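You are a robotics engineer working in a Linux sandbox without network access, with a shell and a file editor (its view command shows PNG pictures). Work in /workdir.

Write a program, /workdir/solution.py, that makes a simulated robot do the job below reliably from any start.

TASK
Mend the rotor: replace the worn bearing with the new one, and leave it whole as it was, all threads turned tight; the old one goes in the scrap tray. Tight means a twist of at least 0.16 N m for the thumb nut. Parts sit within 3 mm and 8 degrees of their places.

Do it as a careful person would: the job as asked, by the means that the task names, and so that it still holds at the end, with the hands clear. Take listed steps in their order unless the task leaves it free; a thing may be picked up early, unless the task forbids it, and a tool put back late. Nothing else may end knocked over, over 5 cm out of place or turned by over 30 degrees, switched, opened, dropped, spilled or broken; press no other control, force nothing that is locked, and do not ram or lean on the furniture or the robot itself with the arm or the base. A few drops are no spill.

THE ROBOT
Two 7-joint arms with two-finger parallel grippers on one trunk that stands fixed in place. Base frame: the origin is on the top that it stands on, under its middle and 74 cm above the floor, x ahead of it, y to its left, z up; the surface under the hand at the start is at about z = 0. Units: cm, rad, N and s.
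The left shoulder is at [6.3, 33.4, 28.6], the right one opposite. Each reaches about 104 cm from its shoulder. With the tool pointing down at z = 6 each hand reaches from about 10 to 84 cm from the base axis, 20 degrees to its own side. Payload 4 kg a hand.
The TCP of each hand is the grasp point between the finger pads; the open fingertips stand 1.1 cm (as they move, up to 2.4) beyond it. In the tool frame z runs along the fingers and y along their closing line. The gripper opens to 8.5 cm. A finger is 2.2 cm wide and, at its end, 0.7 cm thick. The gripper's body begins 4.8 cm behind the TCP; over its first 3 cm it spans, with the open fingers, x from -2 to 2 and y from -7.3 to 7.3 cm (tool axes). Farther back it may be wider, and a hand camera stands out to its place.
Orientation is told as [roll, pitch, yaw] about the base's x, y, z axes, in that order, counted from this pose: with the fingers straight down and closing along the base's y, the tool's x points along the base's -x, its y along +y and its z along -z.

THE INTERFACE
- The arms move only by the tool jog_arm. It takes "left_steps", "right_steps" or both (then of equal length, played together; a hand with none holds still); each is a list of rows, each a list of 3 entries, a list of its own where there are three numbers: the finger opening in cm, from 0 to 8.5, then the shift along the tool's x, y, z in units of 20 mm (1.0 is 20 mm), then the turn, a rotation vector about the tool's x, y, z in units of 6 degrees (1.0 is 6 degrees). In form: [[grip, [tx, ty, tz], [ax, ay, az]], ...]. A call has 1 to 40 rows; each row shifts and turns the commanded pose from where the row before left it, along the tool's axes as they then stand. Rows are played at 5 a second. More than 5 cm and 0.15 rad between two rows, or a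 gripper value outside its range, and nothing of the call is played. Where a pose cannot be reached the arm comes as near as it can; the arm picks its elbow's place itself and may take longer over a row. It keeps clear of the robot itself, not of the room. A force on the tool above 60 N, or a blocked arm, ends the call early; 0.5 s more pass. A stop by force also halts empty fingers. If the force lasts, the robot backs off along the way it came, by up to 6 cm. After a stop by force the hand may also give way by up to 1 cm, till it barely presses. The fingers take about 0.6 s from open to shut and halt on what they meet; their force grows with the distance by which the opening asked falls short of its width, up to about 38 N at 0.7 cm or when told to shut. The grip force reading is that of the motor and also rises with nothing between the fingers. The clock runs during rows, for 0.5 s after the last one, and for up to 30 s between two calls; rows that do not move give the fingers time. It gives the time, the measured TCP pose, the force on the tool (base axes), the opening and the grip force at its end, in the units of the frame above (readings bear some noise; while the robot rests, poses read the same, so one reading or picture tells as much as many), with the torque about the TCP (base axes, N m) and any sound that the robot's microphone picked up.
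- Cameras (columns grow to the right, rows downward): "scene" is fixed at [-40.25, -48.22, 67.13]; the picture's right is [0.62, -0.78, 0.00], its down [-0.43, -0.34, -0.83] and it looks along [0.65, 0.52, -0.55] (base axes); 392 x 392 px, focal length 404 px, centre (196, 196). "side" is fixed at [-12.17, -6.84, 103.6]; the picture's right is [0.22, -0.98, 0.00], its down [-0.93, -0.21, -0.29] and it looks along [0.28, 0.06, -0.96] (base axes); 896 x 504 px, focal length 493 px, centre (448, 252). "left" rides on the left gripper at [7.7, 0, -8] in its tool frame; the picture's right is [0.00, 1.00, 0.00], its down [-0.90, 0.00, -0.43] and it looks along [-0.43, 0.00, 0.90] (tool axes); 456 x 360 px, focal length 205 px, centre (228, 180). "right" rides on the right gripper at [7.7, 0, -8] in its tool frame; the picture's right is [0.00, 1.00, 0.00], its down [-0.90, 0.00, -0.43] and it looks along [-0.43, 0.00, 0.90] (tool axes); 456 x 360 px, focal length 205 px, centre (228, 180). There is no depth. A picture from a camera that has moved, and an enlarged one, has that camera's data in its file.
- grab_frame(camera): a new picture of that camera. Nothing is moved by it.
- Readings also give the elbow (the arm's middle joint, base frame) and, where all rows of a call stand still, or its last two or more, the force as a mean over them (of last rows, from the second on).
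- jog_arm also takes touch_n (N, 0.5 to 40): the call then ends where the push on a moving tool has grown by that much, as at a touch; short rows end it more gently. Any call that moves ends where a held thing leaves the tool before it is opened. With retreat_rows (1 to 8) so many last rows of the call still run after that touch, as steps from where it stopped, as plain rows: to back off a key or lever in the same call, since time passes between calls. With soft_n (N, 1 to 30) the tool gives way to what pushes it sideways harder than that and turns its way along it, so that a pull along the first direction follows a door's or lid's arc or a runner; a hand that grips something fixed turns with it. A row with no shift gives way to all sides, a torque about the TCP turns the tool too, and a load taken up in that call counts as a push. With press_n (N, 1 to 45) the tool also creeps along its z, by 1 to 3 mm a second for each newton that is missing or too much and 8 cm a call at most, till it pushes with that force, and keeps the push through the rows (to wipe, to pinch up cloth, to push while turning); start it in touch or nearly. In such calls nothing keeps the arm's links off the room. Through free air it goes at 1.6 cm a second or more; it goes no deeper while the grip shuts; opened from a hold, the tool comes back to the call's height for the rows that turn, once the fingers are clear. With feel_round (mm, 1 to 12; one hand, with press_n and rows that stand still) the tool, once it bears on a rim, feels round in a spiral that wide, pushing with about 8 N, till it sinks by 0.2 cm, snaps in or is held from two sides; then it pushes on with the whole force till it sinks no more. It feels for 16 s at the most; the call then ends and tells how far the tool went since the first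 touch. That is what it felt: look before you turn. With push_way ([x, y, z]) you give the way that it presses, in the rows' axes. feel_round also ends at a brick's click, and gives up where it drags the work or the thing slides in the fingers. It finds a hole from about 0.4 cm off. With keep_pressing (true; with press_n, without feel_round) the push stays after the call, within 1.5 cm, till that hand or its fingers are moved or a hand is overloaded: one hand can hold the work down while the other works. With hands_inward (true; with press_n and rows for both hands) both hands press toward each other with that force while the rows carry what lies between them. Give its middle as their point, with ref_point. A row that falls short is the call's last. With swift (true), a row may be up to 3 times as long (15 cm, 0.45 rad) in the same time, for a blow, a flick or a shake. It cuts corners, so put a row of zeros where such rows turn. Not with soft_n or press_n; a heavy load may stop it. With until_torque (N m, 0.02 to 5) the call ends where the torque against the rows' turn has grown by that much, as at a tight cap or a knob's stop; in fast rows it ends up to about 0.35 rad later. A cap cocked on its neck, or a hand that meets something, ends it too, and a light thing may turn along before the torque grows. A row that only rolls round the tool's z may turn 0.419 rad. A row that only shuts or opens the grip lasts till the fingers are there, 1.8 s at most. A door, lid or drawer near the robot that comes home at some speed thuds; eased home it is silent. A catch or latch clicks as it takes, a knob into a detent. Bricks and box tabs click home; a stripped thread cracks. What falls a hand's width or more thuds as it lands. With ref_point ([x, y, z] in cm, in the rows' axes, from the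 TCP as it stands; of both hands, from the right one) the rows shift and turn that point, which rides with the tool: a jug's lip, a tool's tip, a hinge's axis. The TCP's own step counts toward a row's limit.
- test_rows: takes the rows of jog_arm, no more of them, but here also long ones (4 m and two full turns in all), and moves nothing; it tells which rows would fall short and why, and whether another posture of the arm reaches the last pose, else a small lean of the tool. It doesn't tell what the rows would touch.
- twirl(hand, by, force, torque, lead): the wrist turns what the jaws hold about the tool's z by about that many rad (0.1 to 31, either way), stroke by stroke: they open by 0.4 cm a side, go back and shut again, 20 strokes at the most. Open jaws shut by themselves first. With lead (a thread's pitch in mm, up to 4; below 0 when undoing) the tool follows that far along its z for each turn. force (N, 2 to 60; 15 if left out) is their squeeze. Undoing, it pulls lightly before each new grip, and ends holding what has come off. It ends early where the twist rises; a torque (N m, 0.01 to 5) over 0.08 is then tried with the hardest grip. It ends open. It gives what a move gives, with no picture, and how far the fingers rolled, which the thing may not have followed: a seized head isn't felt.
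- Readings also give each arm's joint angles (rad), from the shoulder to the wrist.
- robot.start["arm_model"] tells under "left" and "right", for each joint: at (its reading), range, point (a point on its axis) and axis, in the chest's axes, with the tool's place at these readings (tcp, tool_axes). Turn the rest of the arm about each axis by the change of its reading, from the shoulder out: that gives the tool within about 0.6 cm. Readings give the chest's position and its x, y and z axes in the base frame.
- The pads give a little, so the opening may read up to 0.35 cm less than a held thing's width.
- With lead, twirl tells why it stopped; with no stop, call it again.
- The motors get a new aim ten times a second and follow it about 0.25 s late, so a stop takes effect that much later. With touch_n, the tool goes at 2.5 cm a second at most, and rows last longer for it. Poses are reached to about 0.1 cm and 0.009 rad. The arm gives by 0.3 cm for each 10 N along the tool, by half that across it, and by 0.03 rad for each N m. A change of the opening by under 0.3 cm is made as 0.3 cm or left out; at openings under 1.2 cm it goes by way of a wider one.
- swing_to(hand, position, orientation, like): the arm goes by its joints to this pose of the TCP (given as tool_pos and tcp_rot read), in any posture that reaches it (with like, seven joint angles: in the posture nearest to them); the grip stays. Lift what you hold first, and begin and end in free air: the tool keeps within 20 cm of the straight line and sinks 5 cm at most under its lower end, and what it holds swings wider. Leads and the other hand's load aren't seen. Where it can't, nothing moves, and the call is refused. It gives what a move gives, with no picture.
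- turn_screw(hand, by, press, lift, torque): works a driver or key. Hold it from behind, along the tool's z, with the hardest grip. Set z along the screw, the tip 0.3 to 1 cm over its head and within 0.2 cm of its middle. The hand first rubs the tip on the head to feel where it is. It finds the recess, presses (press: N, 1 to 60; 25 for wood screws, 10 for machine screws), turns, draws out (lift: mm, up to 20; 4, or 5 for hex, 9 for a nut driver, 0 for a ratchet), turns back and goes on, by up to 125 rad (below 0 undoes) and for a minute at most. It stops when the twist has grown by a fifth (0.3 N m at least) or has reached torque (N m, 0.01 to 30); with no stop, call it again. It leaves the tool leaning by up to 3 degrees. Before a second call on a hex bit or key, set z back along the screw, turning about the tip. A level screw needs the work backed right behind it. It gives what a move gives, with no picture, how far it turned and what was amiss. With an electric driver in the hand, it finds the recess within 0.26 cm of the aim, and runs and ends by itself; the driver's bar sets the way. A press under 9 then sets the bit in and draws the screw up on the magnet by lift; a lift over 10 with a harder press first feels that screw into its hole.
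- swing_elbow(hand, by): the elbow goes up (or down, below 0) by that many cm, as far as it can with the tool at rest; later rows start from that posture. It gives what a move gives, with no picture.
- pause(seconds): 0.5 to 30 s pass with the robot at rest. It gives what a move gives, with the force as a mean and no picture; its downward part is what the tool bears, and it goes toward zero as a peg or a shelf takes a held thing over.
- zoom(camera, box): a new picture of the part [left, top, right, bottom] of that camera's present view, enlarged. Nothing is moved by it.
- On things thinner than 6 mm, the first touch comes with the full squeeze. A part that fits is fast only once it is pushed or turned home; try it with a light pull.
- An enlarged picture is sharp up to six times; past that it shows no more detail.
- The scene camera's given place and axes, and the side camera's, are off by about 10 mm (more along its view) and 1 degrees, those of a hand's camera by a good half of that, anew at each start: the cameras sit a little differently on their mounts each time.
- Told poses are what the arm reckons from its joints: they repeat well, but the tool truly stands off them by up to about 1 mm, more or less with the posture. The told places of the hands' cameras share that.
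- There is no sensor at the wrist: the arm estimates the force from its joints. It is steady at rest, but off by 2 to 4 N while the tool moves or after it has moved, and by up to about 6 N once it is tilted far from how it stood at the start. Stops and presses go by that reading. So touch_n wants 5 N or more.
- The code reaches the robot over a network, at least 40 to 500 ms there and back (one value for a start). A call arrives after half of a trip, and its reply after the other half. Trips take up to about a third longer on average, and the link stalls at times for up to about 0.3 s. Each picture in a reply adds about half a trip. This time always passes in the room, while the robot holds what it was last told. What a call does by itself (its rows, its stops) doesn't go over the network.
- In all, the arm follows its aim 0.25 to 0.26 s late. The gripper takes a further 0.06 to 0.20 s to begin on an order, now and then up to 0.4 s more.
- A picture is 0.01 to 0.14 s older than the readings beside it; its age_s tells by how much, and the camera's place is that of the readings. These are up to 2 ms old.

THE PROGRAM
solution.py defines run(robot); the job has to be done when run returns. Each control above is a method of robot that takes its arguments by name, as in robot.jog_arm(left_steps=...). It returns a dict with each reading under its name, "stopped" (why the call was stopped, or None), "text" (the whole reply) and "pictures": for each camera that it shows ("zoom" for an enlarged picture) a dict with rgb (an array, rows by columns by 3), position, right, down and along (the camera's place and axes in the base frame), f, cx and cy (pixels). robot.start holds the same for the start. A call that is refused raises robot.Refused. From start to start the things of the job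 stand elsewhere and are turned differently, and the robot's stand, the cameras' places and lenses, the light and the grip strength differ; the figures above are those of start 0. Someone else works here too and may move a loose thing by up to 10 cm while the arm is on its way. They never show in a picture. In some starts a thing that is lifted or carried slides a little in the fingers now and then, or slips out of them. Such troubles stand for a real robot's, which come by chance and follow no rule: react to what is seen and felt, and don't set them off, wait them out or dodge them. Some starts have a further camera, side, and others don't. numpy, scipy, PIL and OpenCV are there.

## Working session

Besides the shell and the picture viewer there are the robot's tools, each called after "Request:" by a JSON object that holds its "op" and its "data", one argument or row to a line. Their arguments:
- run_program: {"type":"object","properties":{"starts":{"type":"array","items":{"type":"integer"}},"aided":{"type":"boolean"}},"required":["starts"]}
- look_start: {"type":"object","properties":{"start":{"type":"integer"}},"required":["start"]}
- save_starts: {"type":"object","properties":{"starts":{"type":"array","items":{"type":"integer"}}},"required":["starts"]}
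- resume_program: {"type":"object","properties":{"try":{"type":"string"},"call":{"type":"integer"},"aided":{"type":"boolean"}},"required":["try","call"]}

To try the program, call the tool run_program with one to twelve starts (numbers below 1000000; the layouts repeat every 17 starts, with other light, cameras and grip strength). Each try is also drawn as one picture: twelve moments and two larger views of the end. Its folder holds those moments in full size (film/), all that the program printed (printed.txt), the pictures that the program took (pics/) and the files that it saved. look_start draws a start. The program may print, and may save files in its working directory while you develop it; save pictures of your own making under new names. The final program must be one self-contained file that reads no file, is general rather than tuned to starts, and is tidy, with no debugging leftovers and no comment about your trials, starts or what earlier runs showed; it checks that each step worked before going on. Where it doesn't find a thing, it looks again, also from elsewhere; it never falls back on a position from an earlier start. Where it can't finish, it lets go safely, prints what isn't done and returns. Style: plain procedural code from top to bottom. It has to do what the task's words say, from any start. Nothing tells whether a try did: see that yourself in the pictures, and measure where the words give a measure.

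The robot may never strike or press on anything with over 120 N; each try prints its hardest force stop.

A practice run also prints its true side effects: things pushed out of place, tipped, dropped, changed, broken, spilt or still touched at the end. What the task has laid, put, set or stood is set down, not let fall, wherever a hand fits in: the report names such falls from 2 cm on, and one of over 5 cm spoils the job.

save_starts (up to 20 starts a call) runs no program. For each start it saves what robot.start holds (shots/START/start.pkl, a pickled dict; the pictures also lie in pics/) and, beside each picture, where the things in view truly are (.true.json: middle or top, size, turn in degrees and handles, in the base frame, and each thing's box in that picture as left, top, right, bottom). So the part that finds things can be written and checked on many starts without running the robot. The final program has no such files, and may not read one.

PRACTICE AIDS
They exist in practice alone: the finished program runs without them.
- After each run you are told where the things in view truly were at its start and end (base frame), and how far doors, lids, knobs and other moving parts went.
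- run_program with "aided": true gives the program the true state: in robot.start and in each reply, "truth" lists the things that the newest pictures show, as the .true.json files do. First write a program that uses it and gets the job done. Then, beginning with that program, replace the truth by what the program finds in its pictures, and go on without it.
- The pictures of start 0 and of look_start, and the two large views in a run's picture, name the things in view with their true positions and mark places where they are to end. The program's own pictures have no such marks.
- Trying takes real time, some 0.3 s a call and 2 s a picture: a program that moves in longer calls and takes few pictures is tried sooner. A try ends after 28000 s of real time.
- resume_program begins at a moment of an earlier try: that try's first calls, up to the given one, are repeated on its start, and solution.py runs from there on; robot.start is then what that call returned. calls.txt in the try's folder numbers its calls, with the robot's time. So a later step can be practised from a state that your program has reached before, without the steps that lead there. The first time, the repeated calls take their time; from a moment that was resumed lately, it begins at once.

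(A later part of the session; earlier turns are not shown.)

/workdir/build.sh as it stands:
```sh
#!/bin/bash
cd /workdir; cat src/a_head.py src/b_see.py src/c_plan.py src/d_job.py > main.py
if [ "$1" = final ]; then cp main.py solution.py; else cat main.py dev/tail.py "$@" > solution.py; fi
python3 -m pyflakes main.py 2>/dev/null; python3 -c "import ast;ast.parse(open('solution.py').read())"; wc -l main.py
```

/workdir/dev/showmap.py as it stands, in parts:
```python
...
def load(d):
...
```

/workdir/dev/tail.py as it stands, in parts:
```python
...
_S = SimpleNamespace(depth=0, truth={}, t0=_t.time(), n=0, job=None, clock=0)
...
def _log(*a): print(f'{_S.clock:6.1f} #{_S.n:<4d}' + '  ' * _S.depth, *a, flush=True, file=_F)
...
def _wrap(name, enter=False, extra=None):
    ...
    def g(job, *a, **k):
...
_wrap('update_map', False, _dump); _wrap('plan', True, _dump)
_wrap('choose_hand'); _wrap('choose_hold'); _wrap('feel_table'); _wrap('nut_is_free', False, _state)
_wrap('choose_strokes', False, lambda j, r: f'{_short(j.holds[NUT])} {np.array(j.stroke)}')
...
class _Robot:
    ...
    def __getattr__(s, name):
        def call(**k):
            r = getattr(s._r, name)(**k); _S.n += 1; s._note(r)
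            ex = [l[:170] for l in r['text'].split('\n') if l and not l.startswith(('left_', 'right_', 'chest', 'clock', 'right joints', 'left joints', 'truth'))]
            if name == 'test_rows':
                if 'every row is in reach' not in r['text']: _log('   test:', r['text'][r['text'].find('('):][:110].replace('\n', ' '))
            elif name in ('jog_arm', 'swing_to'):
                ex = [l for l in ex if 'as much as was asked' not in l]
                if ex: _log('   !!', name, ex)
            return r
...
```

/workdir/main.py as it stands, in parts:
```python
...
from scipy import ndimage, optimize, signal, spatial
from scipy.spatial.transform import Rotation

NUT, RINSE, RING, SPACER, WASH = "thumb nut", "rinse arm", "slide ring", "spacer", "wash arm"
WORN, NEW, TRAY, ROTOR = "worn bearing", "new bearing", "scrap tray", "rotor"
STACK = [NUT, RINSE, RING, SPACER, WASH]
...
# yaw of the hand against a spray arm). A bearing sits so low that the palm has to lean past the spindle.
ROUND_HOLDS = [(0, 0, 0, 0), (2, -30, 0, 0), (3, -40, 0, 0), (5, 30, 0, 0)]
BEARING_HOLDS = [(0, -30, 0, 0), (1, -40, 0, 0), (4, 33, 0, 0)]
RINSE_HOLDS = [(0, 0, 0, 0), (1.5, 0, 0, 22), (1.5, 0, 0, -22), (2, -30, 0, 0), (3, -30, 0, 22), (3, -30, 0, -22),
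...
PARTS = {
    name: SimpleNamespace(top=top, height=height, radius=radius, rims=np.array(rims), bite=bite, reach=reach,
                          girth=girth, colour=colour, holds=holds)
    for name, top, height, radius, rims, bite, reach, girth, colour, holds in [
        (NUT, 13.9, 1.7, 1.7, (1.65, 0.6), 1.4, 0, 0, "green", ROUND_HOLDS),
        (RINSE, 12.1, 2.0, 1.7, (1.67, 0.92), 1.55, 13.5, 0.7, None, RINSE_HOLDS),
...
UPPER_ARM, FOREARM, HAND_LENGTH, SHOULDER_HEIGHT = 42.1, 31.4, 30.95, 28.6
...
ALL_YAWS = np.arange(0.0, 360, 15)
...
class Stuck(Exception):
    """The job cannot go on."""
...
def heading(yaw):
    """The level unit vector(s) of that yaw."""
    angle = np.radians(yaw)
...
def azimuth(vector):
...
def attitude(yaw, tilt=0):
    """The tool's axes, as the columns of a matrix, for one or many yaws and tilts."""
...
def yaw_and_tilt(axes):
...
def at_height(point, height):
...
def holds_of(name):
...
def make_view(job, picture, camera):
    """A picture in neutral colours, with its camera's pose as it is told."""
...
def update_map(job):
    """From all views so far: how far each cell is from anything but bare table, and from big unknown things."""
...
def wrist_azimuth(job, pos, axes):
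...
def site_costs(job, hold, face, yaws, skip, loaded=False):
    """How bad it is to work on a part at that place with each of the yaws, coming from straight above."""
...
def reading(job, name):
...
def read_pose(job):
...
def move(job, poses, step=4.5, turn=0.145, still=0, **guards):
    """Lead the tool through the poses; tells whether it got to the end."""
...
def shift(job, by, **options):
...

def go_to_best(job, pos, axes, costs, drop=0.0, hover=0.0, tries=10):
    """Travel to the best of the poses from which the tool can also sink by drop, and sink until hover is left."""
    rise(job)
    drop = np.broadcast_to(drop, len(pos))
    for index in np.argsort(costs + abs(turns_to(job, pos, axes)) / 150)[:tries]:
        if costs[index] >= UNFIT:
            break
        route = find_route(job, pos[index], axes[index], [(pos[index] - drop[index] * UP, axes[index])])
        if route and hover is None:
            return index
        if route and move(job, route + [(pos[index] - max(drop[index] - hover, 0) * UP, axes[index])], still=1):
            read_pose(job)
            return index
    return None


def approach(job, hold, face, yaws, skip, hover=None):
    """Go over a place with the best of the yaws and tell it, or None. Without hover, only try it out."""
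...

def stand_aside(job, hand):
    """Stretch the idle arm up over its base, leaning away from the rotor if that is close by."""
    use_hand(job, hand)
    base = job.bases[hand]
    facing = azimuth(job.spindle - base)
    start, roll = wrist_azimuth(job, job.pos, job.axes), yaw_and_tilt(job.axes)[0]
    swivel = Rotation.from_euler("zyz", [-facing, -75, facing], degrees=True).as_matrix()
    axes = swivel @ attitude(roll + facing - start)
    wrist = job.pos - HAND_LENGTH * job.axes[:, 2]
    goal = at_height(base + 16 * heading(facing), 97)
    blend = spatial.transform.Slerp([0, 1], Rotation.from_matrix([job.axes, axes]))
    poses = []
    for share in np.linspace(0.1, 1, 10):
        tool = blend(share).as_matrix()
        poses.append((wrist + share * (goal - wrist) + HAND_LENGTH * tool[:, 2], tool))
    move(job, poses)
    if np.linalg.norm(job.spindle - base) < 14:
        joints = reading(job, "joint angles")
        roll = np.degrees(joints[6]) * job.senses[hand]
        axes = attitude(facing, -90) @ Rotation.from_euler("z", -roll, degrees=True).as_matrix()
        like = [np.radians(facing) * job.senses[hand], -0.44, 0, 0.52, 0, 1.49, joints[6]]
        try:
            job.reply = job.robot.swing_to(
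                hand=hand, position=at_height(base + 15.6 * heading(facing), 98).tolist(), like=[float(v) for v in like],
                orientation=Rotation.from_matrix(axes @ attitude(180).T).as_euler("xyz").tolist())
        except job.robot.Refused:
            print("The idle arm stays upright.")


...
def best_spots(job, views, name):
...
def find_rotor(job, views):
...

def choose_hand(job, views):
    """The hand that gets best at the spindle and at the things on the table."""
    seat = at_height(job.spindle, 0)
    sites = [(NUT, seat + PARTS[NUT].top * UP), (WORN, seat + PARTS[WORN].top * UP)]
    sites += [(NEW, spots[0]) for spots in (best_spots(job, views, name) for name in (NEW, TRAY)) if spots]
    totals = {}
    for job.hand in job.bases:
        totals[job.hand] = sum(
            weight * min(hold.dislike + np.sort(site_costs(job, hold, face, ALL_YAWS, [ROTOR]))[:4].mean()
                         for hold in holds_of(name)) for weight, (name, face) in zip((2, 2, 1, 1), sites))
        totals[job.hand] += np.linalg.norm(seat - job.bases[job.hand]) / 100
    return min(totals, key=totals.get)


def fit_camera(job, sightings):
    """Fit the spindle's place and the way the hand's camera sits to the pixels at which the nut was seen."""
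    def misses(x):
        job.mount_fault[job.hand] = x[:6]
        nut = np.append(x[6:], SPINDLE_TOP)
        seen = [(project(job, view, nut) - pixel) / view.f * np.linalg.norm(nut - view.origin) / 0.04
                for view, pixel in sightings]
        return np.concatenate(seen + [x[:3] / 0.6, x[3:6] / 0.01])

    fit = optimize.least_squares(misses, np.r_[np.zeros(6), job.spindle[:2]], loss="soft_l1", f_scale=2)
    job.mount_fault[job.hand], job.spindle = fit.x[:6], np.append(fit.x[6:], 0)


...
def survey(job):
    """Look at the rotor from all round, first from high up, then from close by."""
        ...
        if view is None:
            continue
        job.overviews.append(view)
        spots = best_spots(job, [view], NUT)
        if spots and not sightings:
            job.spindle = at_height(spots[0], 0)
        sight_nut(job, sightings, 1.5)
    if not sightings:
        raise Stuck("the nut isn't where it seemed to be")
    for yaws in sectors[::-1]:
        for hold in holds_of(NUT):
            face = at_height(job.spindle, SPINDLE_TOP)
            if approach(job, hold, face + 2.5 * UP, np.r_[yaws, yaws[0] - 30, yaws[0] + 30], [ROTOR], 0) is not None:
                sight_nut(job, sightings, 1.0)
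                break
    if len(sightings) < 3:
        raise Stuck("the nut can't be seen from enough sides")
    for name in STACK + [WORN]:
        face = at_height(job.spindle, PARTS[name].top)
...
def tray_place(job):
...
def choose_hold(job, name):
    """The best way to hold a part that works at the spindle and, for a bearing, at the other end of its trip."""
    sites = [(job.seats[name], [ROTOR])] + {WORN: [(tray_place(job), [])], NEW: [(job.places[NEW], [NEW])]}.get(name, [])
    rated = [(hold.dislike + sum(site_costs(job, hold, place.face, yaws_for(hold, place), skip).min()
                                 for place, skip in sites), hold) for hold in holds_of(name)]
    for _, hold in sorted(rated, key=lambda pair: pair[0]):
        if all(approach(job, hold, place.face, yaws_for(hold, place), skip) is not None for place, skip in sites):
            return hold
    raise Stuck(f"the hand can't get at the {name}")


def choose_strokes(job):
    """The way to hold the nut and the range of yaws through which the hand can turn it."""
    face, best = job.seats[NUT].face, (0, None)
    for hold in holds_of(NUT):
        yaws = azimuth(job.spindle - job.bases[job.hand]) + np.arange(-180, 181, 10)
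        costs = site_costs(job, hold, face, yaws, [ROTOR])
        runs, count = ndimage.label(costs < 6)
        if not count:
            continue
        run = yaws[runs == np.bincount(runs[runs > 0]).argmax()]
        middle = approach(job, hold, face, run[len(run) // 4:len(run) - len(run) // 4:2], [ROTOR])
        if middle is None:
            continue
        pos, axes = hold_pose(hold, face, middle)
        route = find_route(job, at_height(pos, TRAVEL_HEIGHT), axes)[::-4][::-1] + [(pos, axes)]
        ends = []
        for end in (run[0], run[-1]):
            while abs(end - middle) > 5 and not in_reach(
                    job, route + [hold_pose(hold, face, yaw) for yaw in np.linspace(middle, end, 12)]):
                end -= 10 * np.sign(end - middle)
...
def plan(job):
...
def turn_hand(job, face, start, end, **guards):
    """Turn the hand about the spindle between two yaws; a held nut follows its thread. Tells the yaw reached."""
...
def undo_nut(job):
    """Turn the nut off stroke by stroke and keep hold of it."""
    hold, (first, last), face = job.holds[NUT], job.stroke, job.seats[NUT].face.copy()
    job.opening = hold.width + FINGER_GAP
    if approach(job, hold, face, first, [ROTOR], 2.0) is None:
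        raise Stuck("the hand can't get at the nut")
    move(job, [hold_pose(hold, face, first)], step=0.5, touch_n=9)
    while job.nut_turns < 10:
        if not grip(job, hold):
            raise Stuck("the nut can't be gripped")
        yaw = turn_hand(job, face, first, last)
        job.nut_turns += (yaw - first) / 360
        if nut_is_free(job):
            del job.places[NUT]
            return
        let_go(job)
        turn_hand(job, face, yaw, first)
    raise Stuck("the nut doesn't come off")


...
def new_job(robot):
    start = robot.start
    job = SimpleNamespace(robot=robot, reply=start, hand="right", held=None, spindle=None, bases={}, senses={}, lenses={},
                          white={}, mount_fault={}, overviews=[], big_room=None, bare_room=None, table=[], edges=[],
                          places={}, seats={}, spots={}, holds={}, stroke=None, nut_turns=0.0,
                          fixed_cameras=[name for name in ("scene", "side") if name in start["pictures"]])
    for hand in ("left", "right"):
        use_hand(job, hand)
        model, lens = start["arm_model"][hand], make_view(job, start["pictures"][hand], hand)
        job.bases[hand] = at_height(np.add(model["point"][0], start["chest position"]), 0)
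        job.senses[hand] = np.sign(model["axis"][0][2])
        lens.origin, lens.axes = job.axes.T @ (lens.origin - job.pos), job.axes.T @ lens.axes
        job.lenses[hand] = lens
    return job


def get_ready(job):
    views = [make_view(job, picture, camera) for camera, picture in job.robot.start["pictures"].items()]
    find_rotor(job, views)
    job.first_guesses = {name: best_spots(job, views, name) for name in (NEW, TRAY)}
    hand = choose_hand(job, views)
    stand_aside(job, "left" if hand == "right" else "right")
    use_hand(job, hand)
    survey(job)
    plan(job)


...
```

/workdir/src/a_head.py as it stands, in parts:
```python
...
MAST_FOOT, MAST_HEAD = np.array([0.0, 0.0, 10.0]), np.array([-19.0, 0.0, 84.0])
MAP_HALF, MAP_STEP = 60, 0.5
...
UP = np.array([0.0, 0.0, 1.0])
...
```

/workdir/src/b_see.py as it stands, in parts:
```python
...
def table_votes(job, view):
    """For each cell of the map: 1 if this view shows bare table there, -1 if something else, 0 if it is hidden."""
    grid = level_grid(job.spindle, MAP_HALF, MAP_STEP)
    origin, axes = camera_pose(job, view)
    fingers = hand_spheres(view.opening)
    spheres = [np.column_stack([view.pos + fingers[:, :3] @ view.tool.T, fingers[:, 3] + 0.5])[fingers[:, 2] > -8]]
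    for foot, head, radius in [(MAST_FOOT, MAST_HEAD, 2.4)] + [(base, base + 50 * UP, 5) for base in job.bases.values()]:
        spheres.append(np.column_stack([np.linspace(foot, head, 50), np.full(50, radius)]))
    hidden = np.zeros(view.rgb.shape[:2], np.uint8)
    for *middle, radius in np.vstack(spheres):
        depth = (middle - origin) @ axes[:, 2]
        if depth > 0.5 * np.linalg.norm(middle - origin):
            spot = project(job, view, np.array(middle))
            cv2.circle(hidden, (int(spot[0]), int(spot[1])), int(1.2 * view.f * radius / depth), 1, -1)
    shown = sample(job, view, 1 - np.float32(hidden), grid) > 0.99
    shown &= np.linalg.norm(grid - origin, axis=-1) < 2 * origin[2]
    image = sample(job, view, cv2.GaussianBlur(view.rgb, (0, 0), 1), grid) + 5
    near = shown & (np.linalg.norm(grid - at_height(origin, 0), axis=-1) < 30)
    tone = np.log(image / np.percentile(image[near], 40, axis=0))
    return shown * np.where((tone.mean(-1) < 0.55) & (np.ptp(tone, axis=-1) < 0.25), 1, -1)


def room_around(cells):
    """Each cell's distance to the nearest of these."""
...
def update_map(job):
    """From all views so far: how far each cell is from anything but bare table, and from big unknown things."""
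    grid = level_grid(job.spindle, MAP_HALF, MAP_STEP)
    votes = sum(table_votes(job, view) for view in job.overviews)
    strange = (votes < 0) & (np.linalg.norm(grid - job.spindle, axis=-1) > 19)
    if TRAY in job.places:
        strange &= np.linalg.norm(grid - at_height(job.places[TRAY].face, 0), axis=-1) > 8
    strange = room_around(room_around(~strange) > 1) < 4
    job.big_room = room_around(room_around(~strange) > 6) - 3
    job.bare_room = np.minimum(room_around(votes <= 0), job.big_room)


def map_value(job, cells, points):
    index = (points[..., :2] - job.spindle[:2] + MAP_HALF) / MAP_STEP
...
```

View /tmp/a.png

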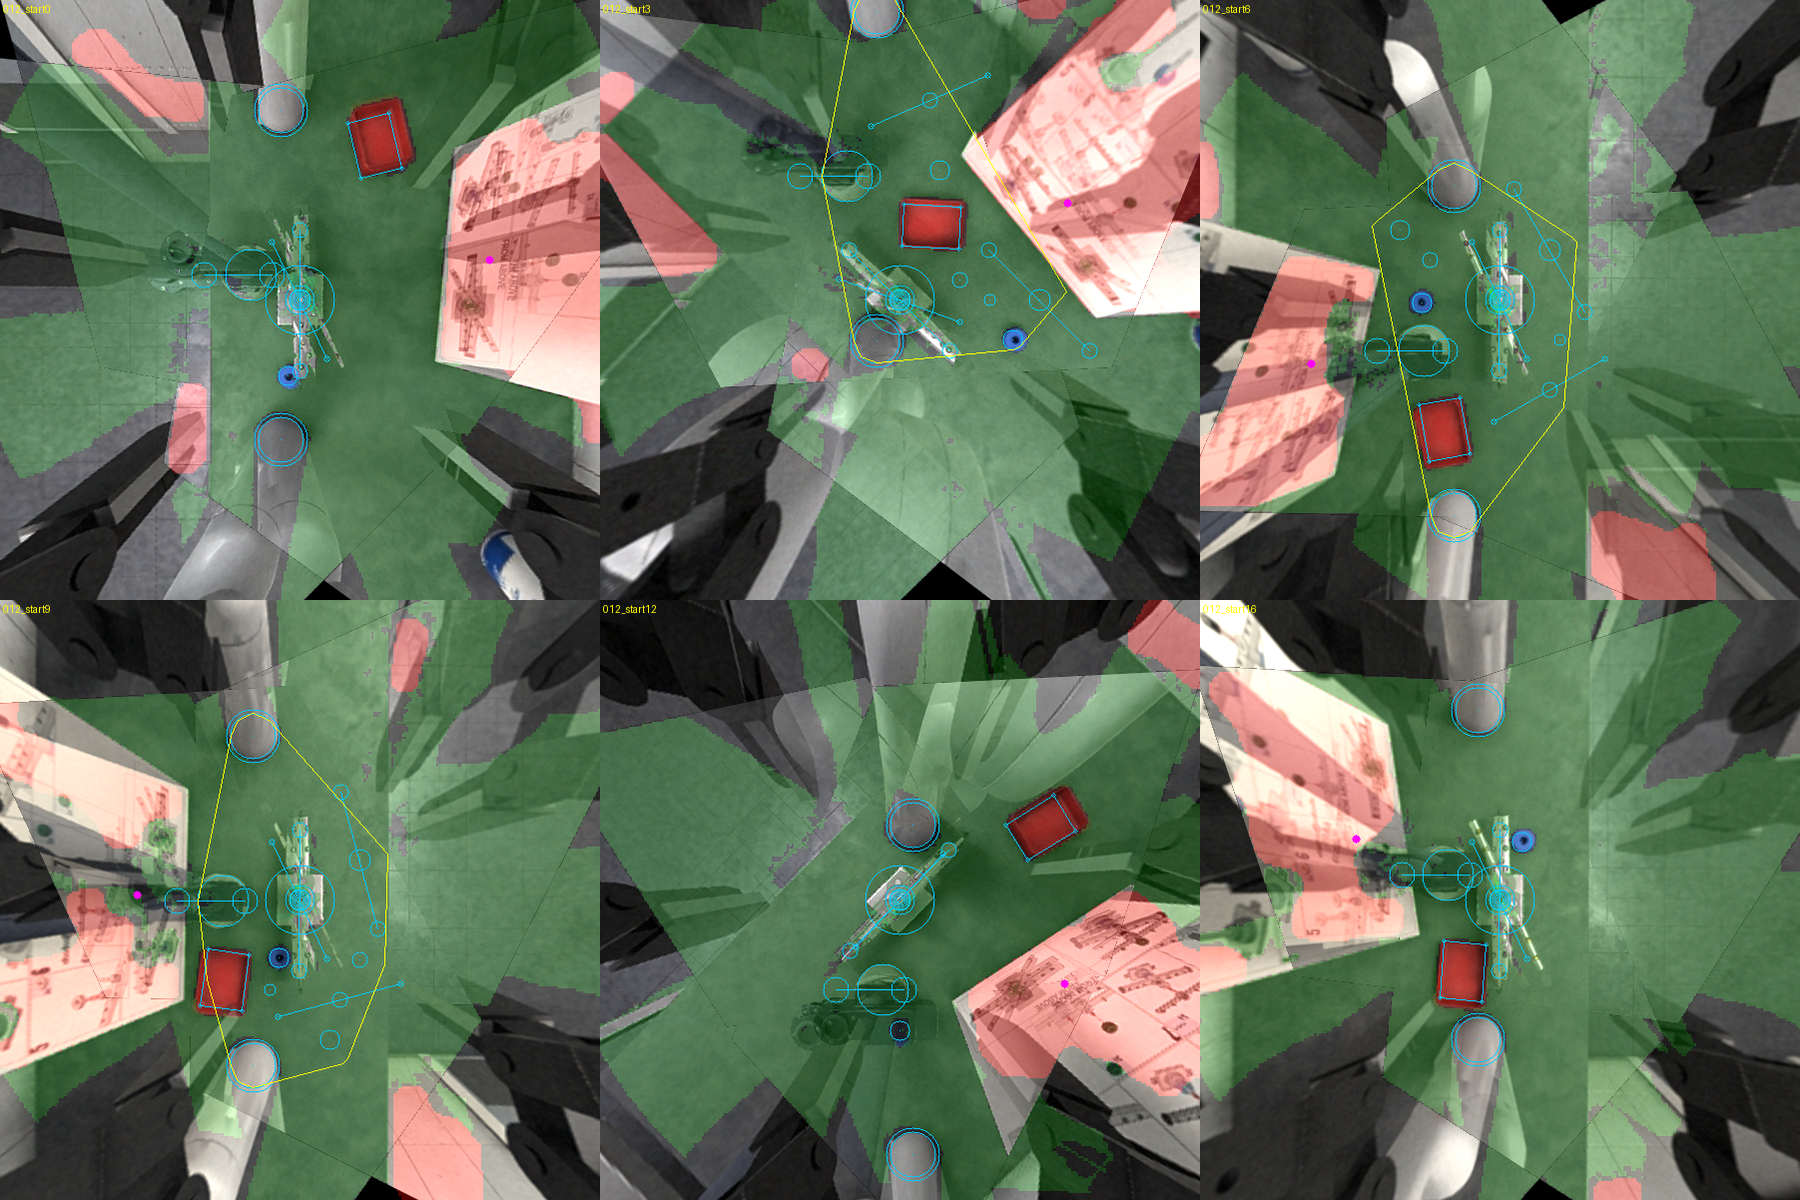

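```bash
cd /workdir; python3 - <<'E'
s=open('src/b_see.py').read()
s=s.replace('''    for foot, head, radius in [(MAST_FOOT, MAST_HEAD, 2.4)] + [(base, base + 50 * UP, 5) for base in job.bases.values()]:
        spheres.append(np.column_stack([np.linspace(foot, head, 50), np.full(50, radius)]))
''','''    rods = [(MAST_FOOT, MAST_HEAD, 2.4), (*MAST_BAR, 3.0)] + [(base, base + 50 * UP, 5) for base in job.bases.values()]
    spheres += [np.column_stack([np.linspace(first, last, 50), np.full(50, radius)]) for first, last, radius in rods]
''')
a=s.index("    strange = room_around(room_around(~strange) > 1) < 4"); b=s.index('def map_value')
s=s[:a]+'''    cores = room_around(~strange) > 1.2
    patches, _ = ndimage.label(room_around(cores) < 5.5)
    big = np.zeros(cores.shape, np.uint8)
    for index in np.nonzero(np.bincount(patches[cores], minlength=1) * MAP_STEP ** 2 > 25)[0]:
        cv2.fillConvexPoly(big, cv2.convexHull(np.argwhere((cores & (patches == index)).T).astype(np.int32)), 1)
    job.big_room = room_around(big > 0) - 1.5
    job.bare_room = np.minimum(room_around(votes <= 0), job.big_room)


'''+s[b:]
open('src/b_see.py','w').write(s)
s=open('src/a_head.py').read()
s=s.replace('''MAP_HALF, MAP_STEP''','''MAST_BAR = np.array([[-9.3, 0, 9.5], [4.3, 0, 9.5]])
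MAP_HALF, MAP_STEP''')
open('src/a_head.py','w').write(s)
E
./build.sh; python3 dev/showmap.py 012_start0 012_start3 012_start6 012_start9 012_start12 012_start16
```

```text
1214 main.py
```

View /tmp/a.png

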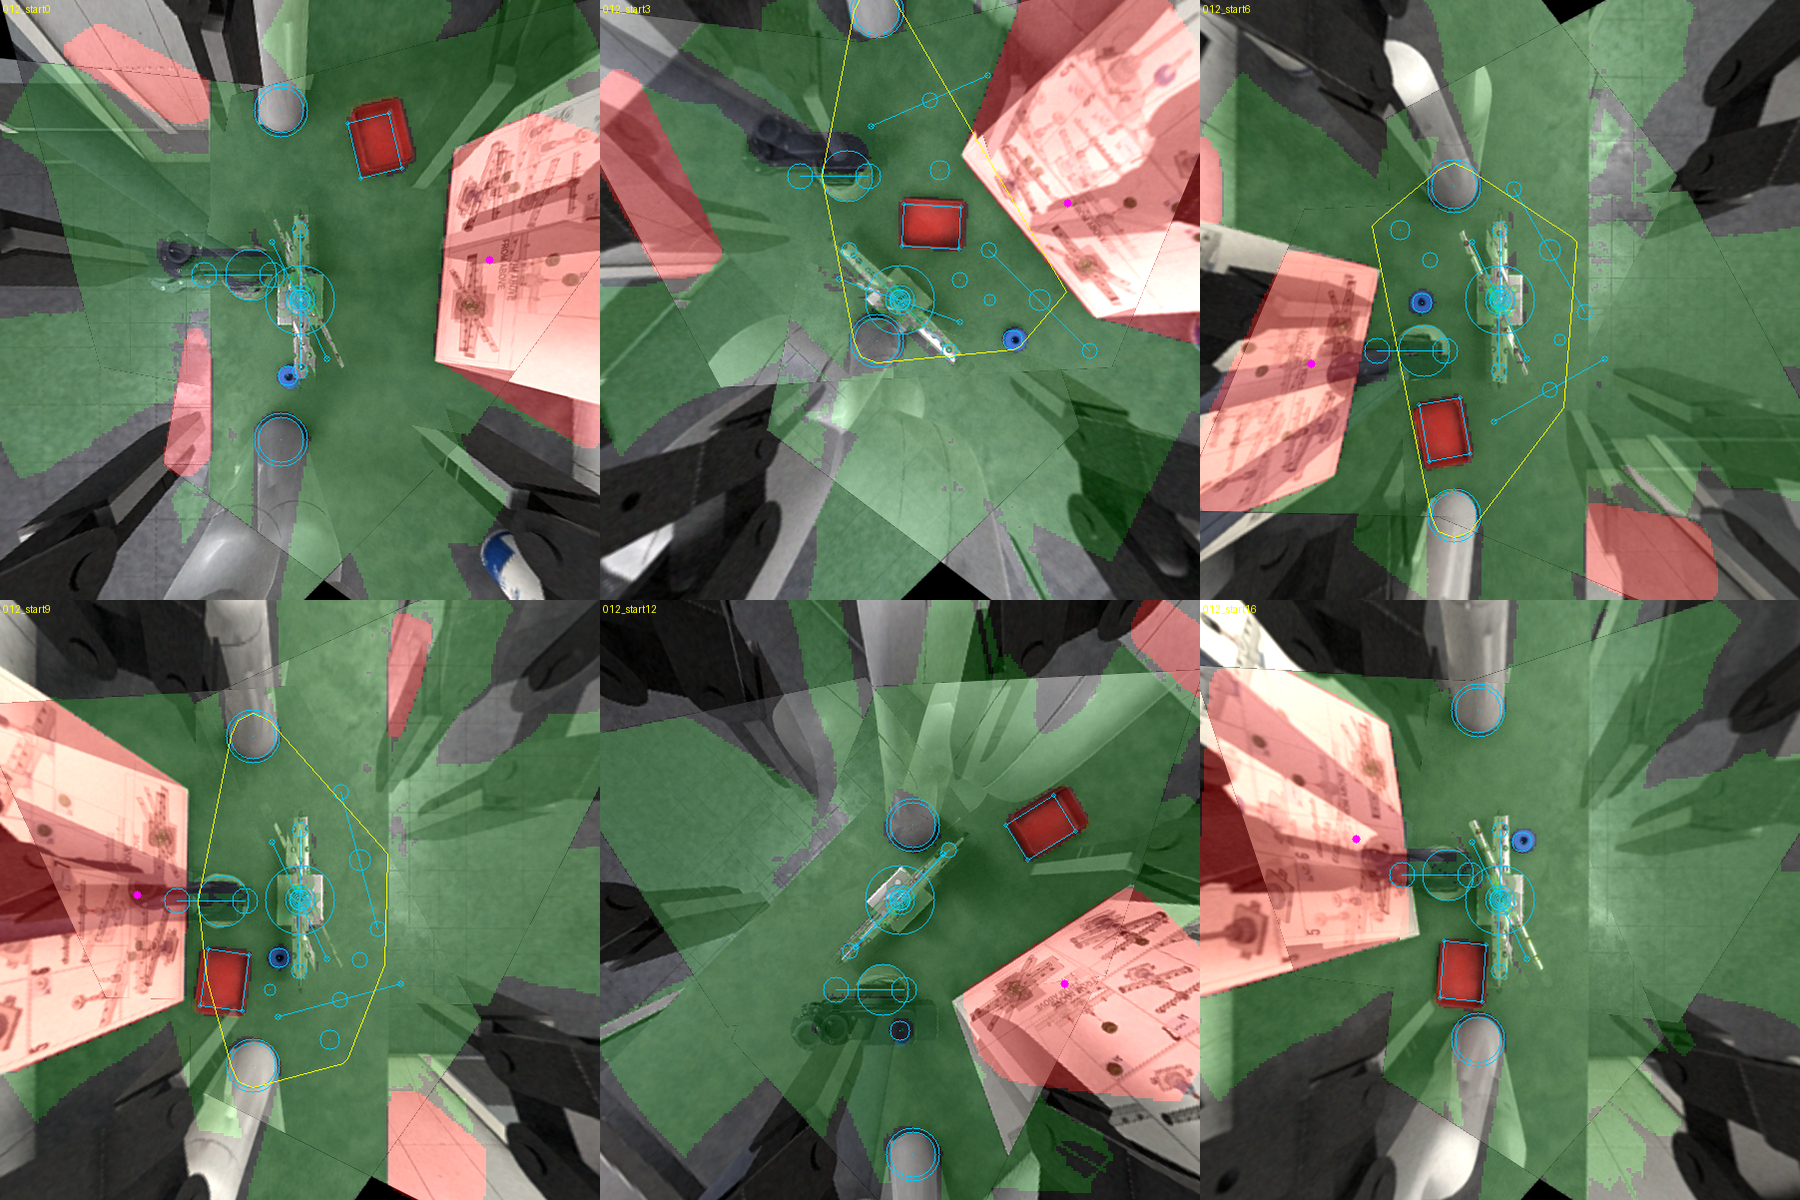

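```bash
cd /workdir; python3 - <<'E'
import re
s=open('src/a_head.py').read()
s=s.replace("ROUND_HOLDS = [(0, 0, 0, 0), (2, -30, 0, 0), (3, -40, 0, 0), (5, 30, 0, 0)]","ROUND_HOLDS = [(0, 0, 0, 0), (2, -30, 0, 0), (3, -40, 0, 0)]")
s=s.replace("BEARING_HOLDS = [(0, -30, 0, 0), (1, -40, 0, 0), (4, 33, 0, 0)]","BEARING_HOLDS = [(0, -30, 0, 0), (1, -40, 0, 0)]")
open('src/a_head.py','w').write(s)

s=open('src/c_plan.py').read()
s=s.replace('''def go_to_best(job''','''def travel(job, route):
    """Follow a route piece by piece, bringing the elbow back up whenever it has wandered to one side."""
    for piece in np.array_split(np.arange(len(route)), len(route) // 14 + 1):
        if not move(job, [route[index] for index in piece]):
            return False
        aside = heading(wrist_azimuth(job, job.pos, job.axes) + 90)
        if abs((reading(job, "elbow") - job.bases[job.hand]) @ aside) > 6:
            job.reply = job.robot.swing_elbow(hand=job.hand, by=20)
    return True


def go_to_best(job''')
s=s.replace('''        if route and move(job, route + [(pos[index] - max(drop[index] - hover, 0) * UP, axes[index])], still=1):
            read_pose(job)
''','''        if route and travel(job, route) and shift(job, min(hover - drop[index], 0) * UP):
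            read_pose(job)
''')
a=s.index('def stand_aside'); 
s=s[:a]+'''def stand_aside(job):
    """Stretch the arm up over its base, leaning away from the rotor if that is close by."""
    shift(job, max(32 - job.pos[2], 0) * UP)
    base = job.bases[job.hand]
    facing = azimuth(job.spindle - base)
    start, yaw = wrist_azimuth(job, job.pos, job.axes), yaw_and_tilt(job.axes)[0]
    swivel = Rotation.from_euler("zyz", [-facing, -75, facing], degrees=True).as_matrix()
    blend = Slerp([0, 1], Rotation.from_matrix([job.axes, swivel @ attitude(yaw + facing - start)]))
    wrists = np.linspace(job.pos - HAND_LENGTH * job.axes[:, 2], at_height(base + 16 * heading(facing), 97), 11)
    way = [(wrist + HAND_LENGTH * axes[:, 2], axes)
           for wrist, axes in zip(wrists, blend(np.linspace(0, 1, 11)).as_matrix())]
    move(job, way[1:])
    joints = reading(job, "joint angles")
    job.parked[job.hand] = SimpleNamespace(way=way, joints=joints)
    if np.linalg.norm(job.spindle - base) < 14:
        sense = job.senses[job.hand]
        axes = attitude(facing, -90) @ Rotation.from_euler("z", -joints[6] * sense).as_matrix()
        swing(job, at_height(base + 15.6 * heading(facing), 98), axes,
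              [np.radians(facing) * sense, -0.44, 0, 0.52, 0, 1.49, joints[6]])


def swing(job, pos, axes, joints):
    try:
        job.reply = job.robot.swing_to(hand=job.hand, position=pos.tolist(), like=[float(angle) for angle in joints],
                                       orientation=Rotation.from_matrix(axes @ attitude(180).T).as_euler("xyz").tolist())
    except job.robot.Refused:
        print(f"The {job.hand} arm stays as it stands.")
    read_pose(job)


def use_hand(job, hand):
    job.hand = hand
    job.opening = min(float(reading(job, "width")), 8.5)
    read_pose(job)


def change_hands(job, hand):
    """Stand the other arm aside and get this one ready to work."""
    for other in job.bases:
        if other != hand and other not in job.parked:
            use_hand(job, other)
            stand_aside(job)
    if hand != job.hand:
        use_hand(job, hand)
    if hand in job.parked:
        parked = job.parked.pop(hand)
        if np.linalg.norm(job.pos - parked.way[-1][0]) > 10:
            swing(job, *parked.way[-1], parked.joints)
        move(job, parked.way[::-1])
'''
open('src/c_plan.py','w').write(s)
s=open('src/a_head.py').read()
s=s.replace("import Rotation","import Rotation, Slerp")
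open('src/a_head.py','w').write(s)

s=open('src/d_job.py').read()
a=s.index('def choose_hand'); b=s.index('def fit_camera')
s=s[:a]+'''def hand_cost(job, hand):
    """How badly a hand gets at the spindle and at the things on the table."""
    trial = SimpleNamespace(**{**vars(job), "hand": hand})
    sites = [(2, name, job.spindle + PARTS[name].top * UP) for name in (NUT, WASH, WORN)]
    sites += [(1, NEW, guesses[0]) for guesses in job.first_guesses.values() if guesses]
    total = np.linalg.norm(job.spindle - job.bases[hand]) / 100
    for weight, name, face in sites:
        costs = [hold.dislike + site_costs(trial, hold, face, ALL_YAWS, [ROTOR]) for hold in holds_of(name)]
        total += weight * np.sort(np.min(costs, 0))[:8].mean()
    return total


'''+s[b:]
s=s.replace('''    hand = choose_hand(job, views)
    stand_aside(job, "left" if hand == "right" else "right")
    use_hand(job, hand)
    survey(job)
    plan(job)
''','''    for hand in sorted(job.bases, key=lambda hand: hand_cost(job, hand)):
        change_hands(job, hand)
        try:
            survey(job)
            return plan(job)
        except Stuck as trouble:
            print(f"With the {hand} hand {trouble}.")
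            job.spots.clear()
    raise Stuck("neither hand can do the job")
''')
s=s.replace("places={}, seats={}","parked={}, places={}, seats={}")
s=s.replace('''        raise Stuck("the nut isn't where it seemed to be")
''','''        raise Stuck("the nut isn't where it seemed to be")
    update_map(job)
''')
s=s.replace('''    sites = [(job.seats[name], [ROTOR])] + {WORN: [(tray_place(job), [])], NEW: [(job.places[NEW], [NEW])]}.get(name, [])
''','''    ends = {WORN: [(tray_place(job), STACK)], NEW: [(job.places[NEW], STACK + [NEW])]}
    sites = [(job.seats[name], [ROTOR])] + ends.get(name, [])
''')
s=s.replace('''        run = yaws[runs == np.bincount(runs[runs > 0]).argmax()]
''','''        run = yaws[runs == np.bincount(runs[runs > 0]).argmax()]
        run = run[max(len(run) - 23, 0) // 2:][:23]
''')
s=s.replace('''    if approach(job, hold, face, first, [ROTOR], 2.0) is None:
        raise Stuck("the hand can't get at the nut")
''','''    if approach(job, hold, face, (first + last) / 2, [ROTOR], 2.0) is None:
        raise Stuck("the hand can't get at the nut")
    turn_hand(job, face + 2 * UP, (first + last) / 2, first)
''')
open('src/d_job.py','w').write(s)
s=open('dev/tail.py').read()
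s=s.replace("_wrap('choose_hand')","_wrap('hand_cost'); _wrap('change_hands', True)")
s=s.replace("""            elif name in ('jog_arm', 'swing_to'):
                ex = [l for l in ex if 'as much as was asked' not in l]""","""            elif name == 'swing_elbow':
                j = _S.job; h = j.hand
                _log('   elbow', j.reply[h + '_elbow'], '->', r[h + '_elbow'], 'dp', np.subtract(r[h + '_tool_pos'], j.pos), 'dt', round(r['clock'] - j.reply['clock'], 1), np.array(r[h + '_joint angles']), ex[:1])
            elif name in ('jog_arm', 'swing_to'):
                ex = [l for l in ex if 'as much as was asked' not in l and not l.startswith(('hardest press', 'stops so far'))]""")
open('dev/tail.py','w').write(s)
E
./build.sh; cat > /tmp/t.py <<'E'
import sys,pickle; sys.path.insert(0,'/workdir')
from main import *
for s in list(range(17)):
    st=pickle.load(open(f'/workdir/shots/{s}/start.pkl','rb'))
    job=new_job(SimpleNamespace(start=st))
    views=[make_view(job,p,c) for c,p in st['pictures'].items()]
    find_rotor(job,views); job.first_guesses={n:best_spots(job,views,n) for n in (NEW,TRAY)}
    print(s,job.spindle.round(),[g[0].round()[:2] for g in job.first_guesses.values() if g],{h:round(hand_cost(job,h),1) for h in job.bases})
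E
python3 /tmp/t.py
```

```text
1245 main.py
0 [ 9. -5.  0.] [array([  7., -21.]), array([23., 23.])] {'left': np.float64(4.8), 'right': np.float64(46.0)}
1 [11. -3.  0.] [array([ 20., -12.]), array([14., 16.])] {'left': np.float64(3.3), 'right': np.float64(3.3)}
2 [11. -5.  0.] [array([19.,  2.]), array([19., 21.])] {'left': np.float64(3.3), 'right': np.float64(28.3)}
3 [  9. -24.   0.] [array([ 32., -32.]), array([16., -9.])] {'left': np.float64(14.1), 'right': np.float64(68.4)}
4 [ 9. -4.  0.] [array([  4., -18.]), array([21., 25.])] {'left': np.float64(30.7), 'right': np.float64(63.2)}
5 [10. -5.  0.] [array([ 33., -21.]), array([26., 20.])] {'left': np.float64(2.7), 'right': np.float64(28.4)}
6 [15.  9.  0.] [array([-1.,  8.]), array([  4., -18.])] {'left': np.float64(59.2), 'right': np.float64(50.2)}
7 [10.  5.  0.] [array([ 25., -20.]), array([24., 25.])] {'left': np.float64(29.7), 'right': np.float64(3.1)}
8 [11. -5.  0.] [array([ 18., -20.]), array([24., 19.])] {'left': np.float64(2.2), 'right': np.float64(16.2)}
9 [14.  1.  0.] [array([ 10., -10.]), array([  1., -17.])] {'left': np.float64(1.8), 'right': np.float64(3.2)}
10 [9. 5. 0.] [array([23.,  1.]), array([26., 30.])] {'left': np.float64(56.7), 'right': np.float64(17.5)}
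11 [10. -5.  0.] [array([ 31., -11.]), array([19., 24.])] {'left': np.float64(4.1), 'right': np.float64(29.0)}
12 [ 4. 19.  0.] [array([ 1., -7.]), array([28., 32.])] {'left': np.float64(66.3), 'right': np.float64(60.9)}
13 [10.  0.  0.] [array([ 22., -16.]), array([29., 27.])] {'left': np.float64(30.0), 'right': np.float64(29.9)}
14 [ 8. -5.  0.] [array([ 16., -18.]), array([27., 20.])] {'left': np.float64(44.0), 'right': np.float64(71.2)}
15 [9. 5. 0.] [array([ 18., -22.]), array([22., 34.])] {'left': np.float64(57.8), 'right': np.float64(31.8)}
16 [11. -5.  0.] [array([16.,  7.]), array([  4., -19.])] {'left': np.float64(2.7), 'right': np.float64(29.6)}
```

```bash
cd /workdir; ls runs; cat > /tmp/t.py <<'E'
import sys,pickle; sys.path.insert(0,'/workdir')
from main import *
st=pickle.load(open(f'/workdir/shots/0/start.pkl','rb'))
job=new_job(SimpleNamespace(start=st))
print('yaws      ',' '.join(f'{y:3.0f}' for y in ALL_YAWS))
for S,hands in (((9.8,0),['left']),((9.8,-5),['left','right']),((3.4,17.8),['left','right'])):
  job.spindle=np.array([*S,0.])
  for job.hand in hands:
    print(S,job.hand)
    for n in (NUT,SPACER,WASH,WORN):
        for h in holds_of(n):
            if h.skew==0: print(f'{n[:4]}{h.tilt:4}{h.along:4.0f}',' '.join(f'{c:3.0f}' if c<50 else '  .' for c in site_costs(job,h,job.spindle+PARTS[n].top*UP,ALL_YAWS,[ROTOR])))
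E
python3 /tmp/t.py
```

```text
002_start0
003_start0
004_start0
005_start0
006_start0
007_start13
007_start3
007_start6
007_start9
008_start0
009_start0
009_start13
010_start12
010_start3
012_start0
012_start12
012_start16
012_start3
012_start6
012_start9
yaws         0  15  30  45  60  75  90 105 120 135 150 165 180 195 210 225 240 255 270 285 300 315 330 345
(9.8, 0) left
thum   0   0   0   0   0   0   0   1   .   .   1   0   0   0   1   0   0   0   0   0   0   0   0   0   0   0
thum -30   0   .   .   2   0   1   2   .   .   2   1   0   0   0   0   0   0   1   .   .   .   .   1   1   .
thum -40   0   .   .   .   1   1   2   .   .   2   1   0   0   0   0   0   0   .   .   .   .   .   .   2   .
spac   0   0   0   1   2   2   .   .   .   .   .   3   2   2   .   2   2   2   .   .   .   .   .   2   2   1
spac -30   0   .   .   .   .   .   .   .   .   .   4   2   1   0   1   2   3   .   .   .   .   .   .   .   .
spac -40   0   .   .   .   .   .   .   .   .   .   4   2   1   0   1   2   3   .   .   .   .   .   .   .   .
wash   0   4   .   .   .   .   .   .   .   .   1   0   0   0   0   0   0   0   0   1   .   .   .   .   .   .
wash   0   5   .   .   .   .   .   .   .   .   1   0   0   0   0   0   0   0   0   0   2   .   .   .   .   .
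wash   0  -4   0   0   0   0   0   2   .   .   .   .   .   .   .   .   .   .   .   .   .   1   0   0   0   0
wash -30   4   .   .   .   .   .   .   .   .   2   1   0   0   0   0   0   1   .   .   .   .   .   .   .   .
wash -40   4   .   .   .   .   .   .   .   .   2   1   1   0   0   0   0   1   .   .   .   .   .   .   .   .
wash -30   5   .   .   .   .   .   4   .   .   2   1   0   0   0   0   0   1   .   .   .   .   .   .   .   .
wash -40   5   .   .   .   .   .   .   .   .   2   1   1   0   0   0   0   1   .   .   .   .   .   .   .   .
worn -30   0   .   .   .   .   .   .   .   .   .   .   2   1   0   1   2   .   .   .   .   .   .   .   .   .
worn -40   0   .   .   .   .   .   .   .   .   .   .   2   1   0   1   2   .   .   .   .   .   .   .   .   .
(9.8, -5) left
thum   0   0   0   0   0   0   0   1   .   .   1   0   0   0   0   0   0   0   0   0   0   0   0   0   0   0
thum -30   0   .   2   0   0   1   2   .   .   2   1   0   0   0   0   0   0   0   0   1   1   0   1   .   .
thum -40   0   .   .   3   0   2   .   .   .   2   1   0   0   0   0   0   0   1   .   .   .   .   .   .   .
spac   0   0   0   1   1   1   2   2   .   .   1   0   1   1   0   1   1   1   1   1   0   0   0   0   0   0
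spac -30   0   .   .   2   2   2   2   .   .   2   1   0   0   0   0   1   1   2   3   .   .   2   2   .   .
spac -40   0   .   .   .   2   2   .   .   .   2   1   0   0   0   0   1   1   3   .   .   .   .   .   .   .
wash   0   4   .   .   .   2   1   1   .   .   1   0   0   0   0   0   0   1   .   .   .   .   .   3   .   .
wash   0   5   .   .   .   2   1   1   .   .   1   0   0   0   0   0   0   1   2   .   .   .   .   .   .   .
wash   0  -4   0   0   0   1   .   .   .   .   .   3   .   .   .   .   .   2   1   0   0   0   0   0   0   0
wash -30   4   .   .   .   2   1   .   .   .   2   1   0   0   0   0   0   0   2   .   .   .   .   .   .   .
wash -40   4   .   .   .   2   3   .   .   .   2   1   0   0   0   0   0   0   .   .   .   .   .   .   .   .
wash -30   5   .   .   .   2   2   .   .   .   2   1   0   0   0   0   0   0   2   .   .   .   .   .   .   .
wash -40   5   .   .   .   2   3   .   .   .   2   1   0   0   0   0   0   0   .   .   .   .   .   .   .   .
worn -30   0   .   .   .   .   4   3   .   .   2   1   0   0   0   1   2   .   .   .   .   .   .   .   .   .
worn -40   0   .   .   .   .   .   .   .   .   2   1   0   0   0   1   1   .   .   .   .   .   .   .   .   .
(9.8, -5) right
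thum   0   0   0   0   0   0   0   0   0   0   0   0   0   0   0   0   0   0   1   .   .   1   0   0   0   0
thum -30   0   .   0   1   .   .   .   .   .   .   1   0   0   0   0   0   1   2   .   .   2   1   1   .   .
thum -40   0   .   0   .   .   .   .   .   .   .   2   0   0   0   0   1   1   2   .   .   2   1   .   .   .
spac   0   0   0   1   1   1   1   1   0   0   0   0   1   1   0   1   1   2   3   .   .   1   0   0   0   0
spac -30   0   .   2   .   .   .   .   .   .   .   .   0   0   0   0   1   2   3   .   .   3   2   3   .   .
spac -40   0   .   3   .   .   .   .   .   .   .   .   0   0   0   1   1   2   4   .   .   4   3   .   .   .
wash   0   4   .   .   .   2   1   1   1   1   0   0   0   0   0   0   0   2   .   .   .   .   .   3   .   .
wash   0   5   .   .   .   3   1   1   1   1   1   0   0   0   0   0   0   1   4   .   .   .   .   .   .   .
wash   0  -4   0   0   0   1   .   .   .   .   .   3   .   .   .   .   .   2   2   .   .   2   0   0   0   0
wash -30   4   .   .   .   .   .   .   .   .   .   .   0   0   0   0   1   1   3   .   .   .   .   .   .   .
wash -40   4   .   .   .   .   .   .   .   .   .   .   0   0   0   0   1   1   3   .   .   .   .   .   .   .
wash -30   5   .   .   .   .   .   .   .   .   .   .   0   0   0   0   1   1   2   .   .   .   .   .   .   .
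wash -40   5   .   .   .   .   .   .   .   .   .   .   0   0   0   0   1   1   2   .   .   .   .   .   .   .
worn -30   0   .   .   .   .   .   .   .   .   .   .   0   0   0   1   2   .   .   .   .   .   .   .   .   .
worn -40   0   .   .   .   .   .   .   .   .   .   .   0   0   0   1   2   .   .   .   .   .   .   .   .   .
(3.4, 17.8) left
thum   0   0   .   .   .   .   .   .   .   .   .   .   .   .   .   .   .   .   .   .   .   .   .   .   .   .
thum -30   0   0   1   1   .   .   .   .   2   1   1   0   1   .   .   .   .   .   .   .   .   .   .   .   1
thum -40   0   0   1   1   .   .   .   .   .   2   1   1   0   1   .   .   .   .   .   .   .   .   .   .   1
spac   0   0   .   .   .   .   .   .   .   .   .   .   .   .   .   .   .   .   .   .   .   .   .   .   .   .
spac -30   0   1   1   1   .   .   .   .   2   1   1   1   2   .   .   .   .   .   .   .   .   .   .   .   .
spac -40   0   0   1   1   .   .   .   .   .   2   1   1   1   .   .   .   .   .   .   .   .   .   .   .   1
wash   0   4   .   .   .   .   .   .   .   .   .   .   .   .   .   .   .   .   .   .   .   .   .   .   .   .
wash   0   5   .   .   .   .   .   .   .   .   .   .   .   .   .   .   .   .   .   .   .   .   .   .   .   .
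wash   0  -4   .   .   .   .   .   .   .   .   .   .   .   .   .   .   .   .   .   .   .   .   .   .   .   .
wash -30   4   0   1   1   .   .   .   .   .   2   1   1   1   .   .   .   .   .   .   .   .   .   .   .   .
wash -40   4   1   1   1   .   .   .   .   .   2   1   1   1   1   .   .   .   .   .   .   .   .   .   .   0
wash -30   5   0   1   1   .   .   .   .   .   2   1   1   0   .   .   .   .   .   .   .   .   .   .   .   1
wash -40   5   1   1   1   .   .   .   .   .   2   1   1   1   1   .   .   .   .   .   .   .   .   .   .   1
worn -30   0   .   1   1   .   .   .   .   2   1   1   1   .   .   .   .   .   .   .   .   .   .   .   .   .
worn -40   0   1   1   1   .   .   .   .   .   2   1   1   1   .   .   .   .   .   .   .   .   .   .   .   .
(3.4, 17.8) right
thum   0   0   0   0   0   1   2   .   .   1   0   0   0   0   0   0   0   0   0   1   .   2   1   0   0   0
thum -30   0   .   .   .   .   .   2   0   0   0   0   0   0   0   0   1   .   .   .   .   .   .   1   1   .
thum -40   0   .   .   .   .   .   .   0   0   0   0   0   0   0   0   0   .   .   .   .   .   .   4   .   .
spac   0   0   0   0   0   1   2   .   .   1   0   0   0   0   0   0   0   0   0   1   .   2   1   0   0   0
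spac -30   0   .   .   .   .   .   .   0   0   0   0   0   0   0   0   1   .   .   .   .   .   .   1   1   .
spac -40   0   .   .   .   .   .   .   1   0   0   0   0   0   0   0   0   .   .   .   .   .   .   4   .   .
wash   0   4   0   0   0   0   0   0   0   0   0   0   0   0   0   0   0   0   2   .   .   3   1   0   0   0
wash   0   5   0   0   0   0   0   0   0   0   0   0   0   0   0   0   1   1   .   .   .   4   2   1   0   0
wash   0  -4   0   0   1   .   .   .   .   .   .   0   0   0   0   0   0   0   0   1   .   2   1   0   0   0
wash -30   4   .   .   .   .   .   .   1   0   0   0   0   0   0   0   2   .   .   .   .   .   .   3   .   .
wash -40   4   .   .   .   .   .   .   .   2   0   0   0   0   0   0   2   .   .   .   .   .   .   .   .   .
wash -30   5   .   .   .   .   .   .   2   0   0   0   0   0   0   0   2   .   .   .   .   .   .   5   .   .
wash -40   5   .   .   .   .   .   .   .   3   0   0   0   0   0   0   3   .   .   .   .   .   .   .   .   .
worn -30   0   .   .   .   .   .   .   0   0   0   0   0   0   0   0   1   .   .   .   .   .   .   1   2   .
worn -40   0   .   .   .   .   .   .   2   0   0   0   0   0   0   0   0   .   .   .   .   .   .   4   .   .
```

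```bash
cd /workdir; python3 - <<'E'
s=open('src/d_job.py').read()
s=s.replace('''        costs = [hold.dislike + site_costs(trial, hold, face, ALL_YAWS, [ROTOR]) for hold in holds_of(name)]
        total += weight * np.sort(np.min(costs, 0))[:8].mean()
''','''        costs = np.min([hold.dislike + site_costs(trial, hold, face, ALL_YAWS, [ROTOR]) for hold in holds_of(name)], 0)
        total += weight * (min(costs.min(), 20) + np.minimum(costs, 10).mean())
''')
open('src/d_job.py','w').write(s)
E
./build.sh; cat > /tmp/t.py <<'E'
import sys,pickle; sys.path.insert(0,'/workdir')
from main import *
for s in list(range(17)):
    st=pickle.load(open(f'/workdir/shots/{s}/start.pkl','rb'))
    job=new_job(SimpleNamespace(start=st))
    views=[make_view(job,p,c) for c,p in st['pictures'].items()]
    find_rotor(job,views); job.first_guesses={n:best_spots(job,views,n) for n in (NEW,TRAY)}
    print(s,job.spindle.round()[:2],*[g[0].round()[:2] for g in job.first_guesses.values() if g],*[f'{h} {hand_cost(job,h):.1f}' for h in job.bases])
E
python3 /tmp/t.py
```

```text
1245 main.py
0 [ 9. -5.] [  7. -21.] [23. 23.] left 32.7 right 38.3
1 [11. -3.] [ 20. -12.] [14. 16.] left 28.7 right 27.6
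2 [11. -5.] [19.  2.] [19. 21.] left 29.5 right 28.4
3 [  9. -24.] [ 32. -32.] [16. -9.] left 57.1 right 88.0
4 [ 9. -4.] [  4. -18.] [21. 25.] left 35.5 right 37.6
5 [10. -5.] [ 33. -21.] [26. 20.] left 27.9 right 30.0
6 [15.  9.] [-1.  8.] [  4. -18.] left 52.0 right 29.4
7 [10.  5.] [ 25. -20.] [24. 25.] left 31.2 right 29.4
8 [11. -5.] [ 18. -20.] [24. 19.] left 27.0 right 29.9
9 [14.  1.] [ 10. -10.] [  1. -17.] left 28.9 right 30.2
10 [9. 5.] [23.  1.] [26. 30.] left 34.3 right 31.1
11 [10. -5.] [ 31. -11.] [19. 24.] left 27.7 right 30.3
12 [ 4. 19.] [ 1. -7.] [28. 32.] left 77.5 right 53.9
13 [10.  0.] [ 22. -16.] [29. 27.] left 30.4 right 33.6
14 [ 8. -5.] [ 16. -18.] [27. 20.] left 32.7 right 37.4
15 [9. 5.] [ 18. -22.] [22. 34.] left 36.7 right 37.4
16 [11. -5.] [16.  7.] [  4. -19.] left 30.2 right 32.0
```

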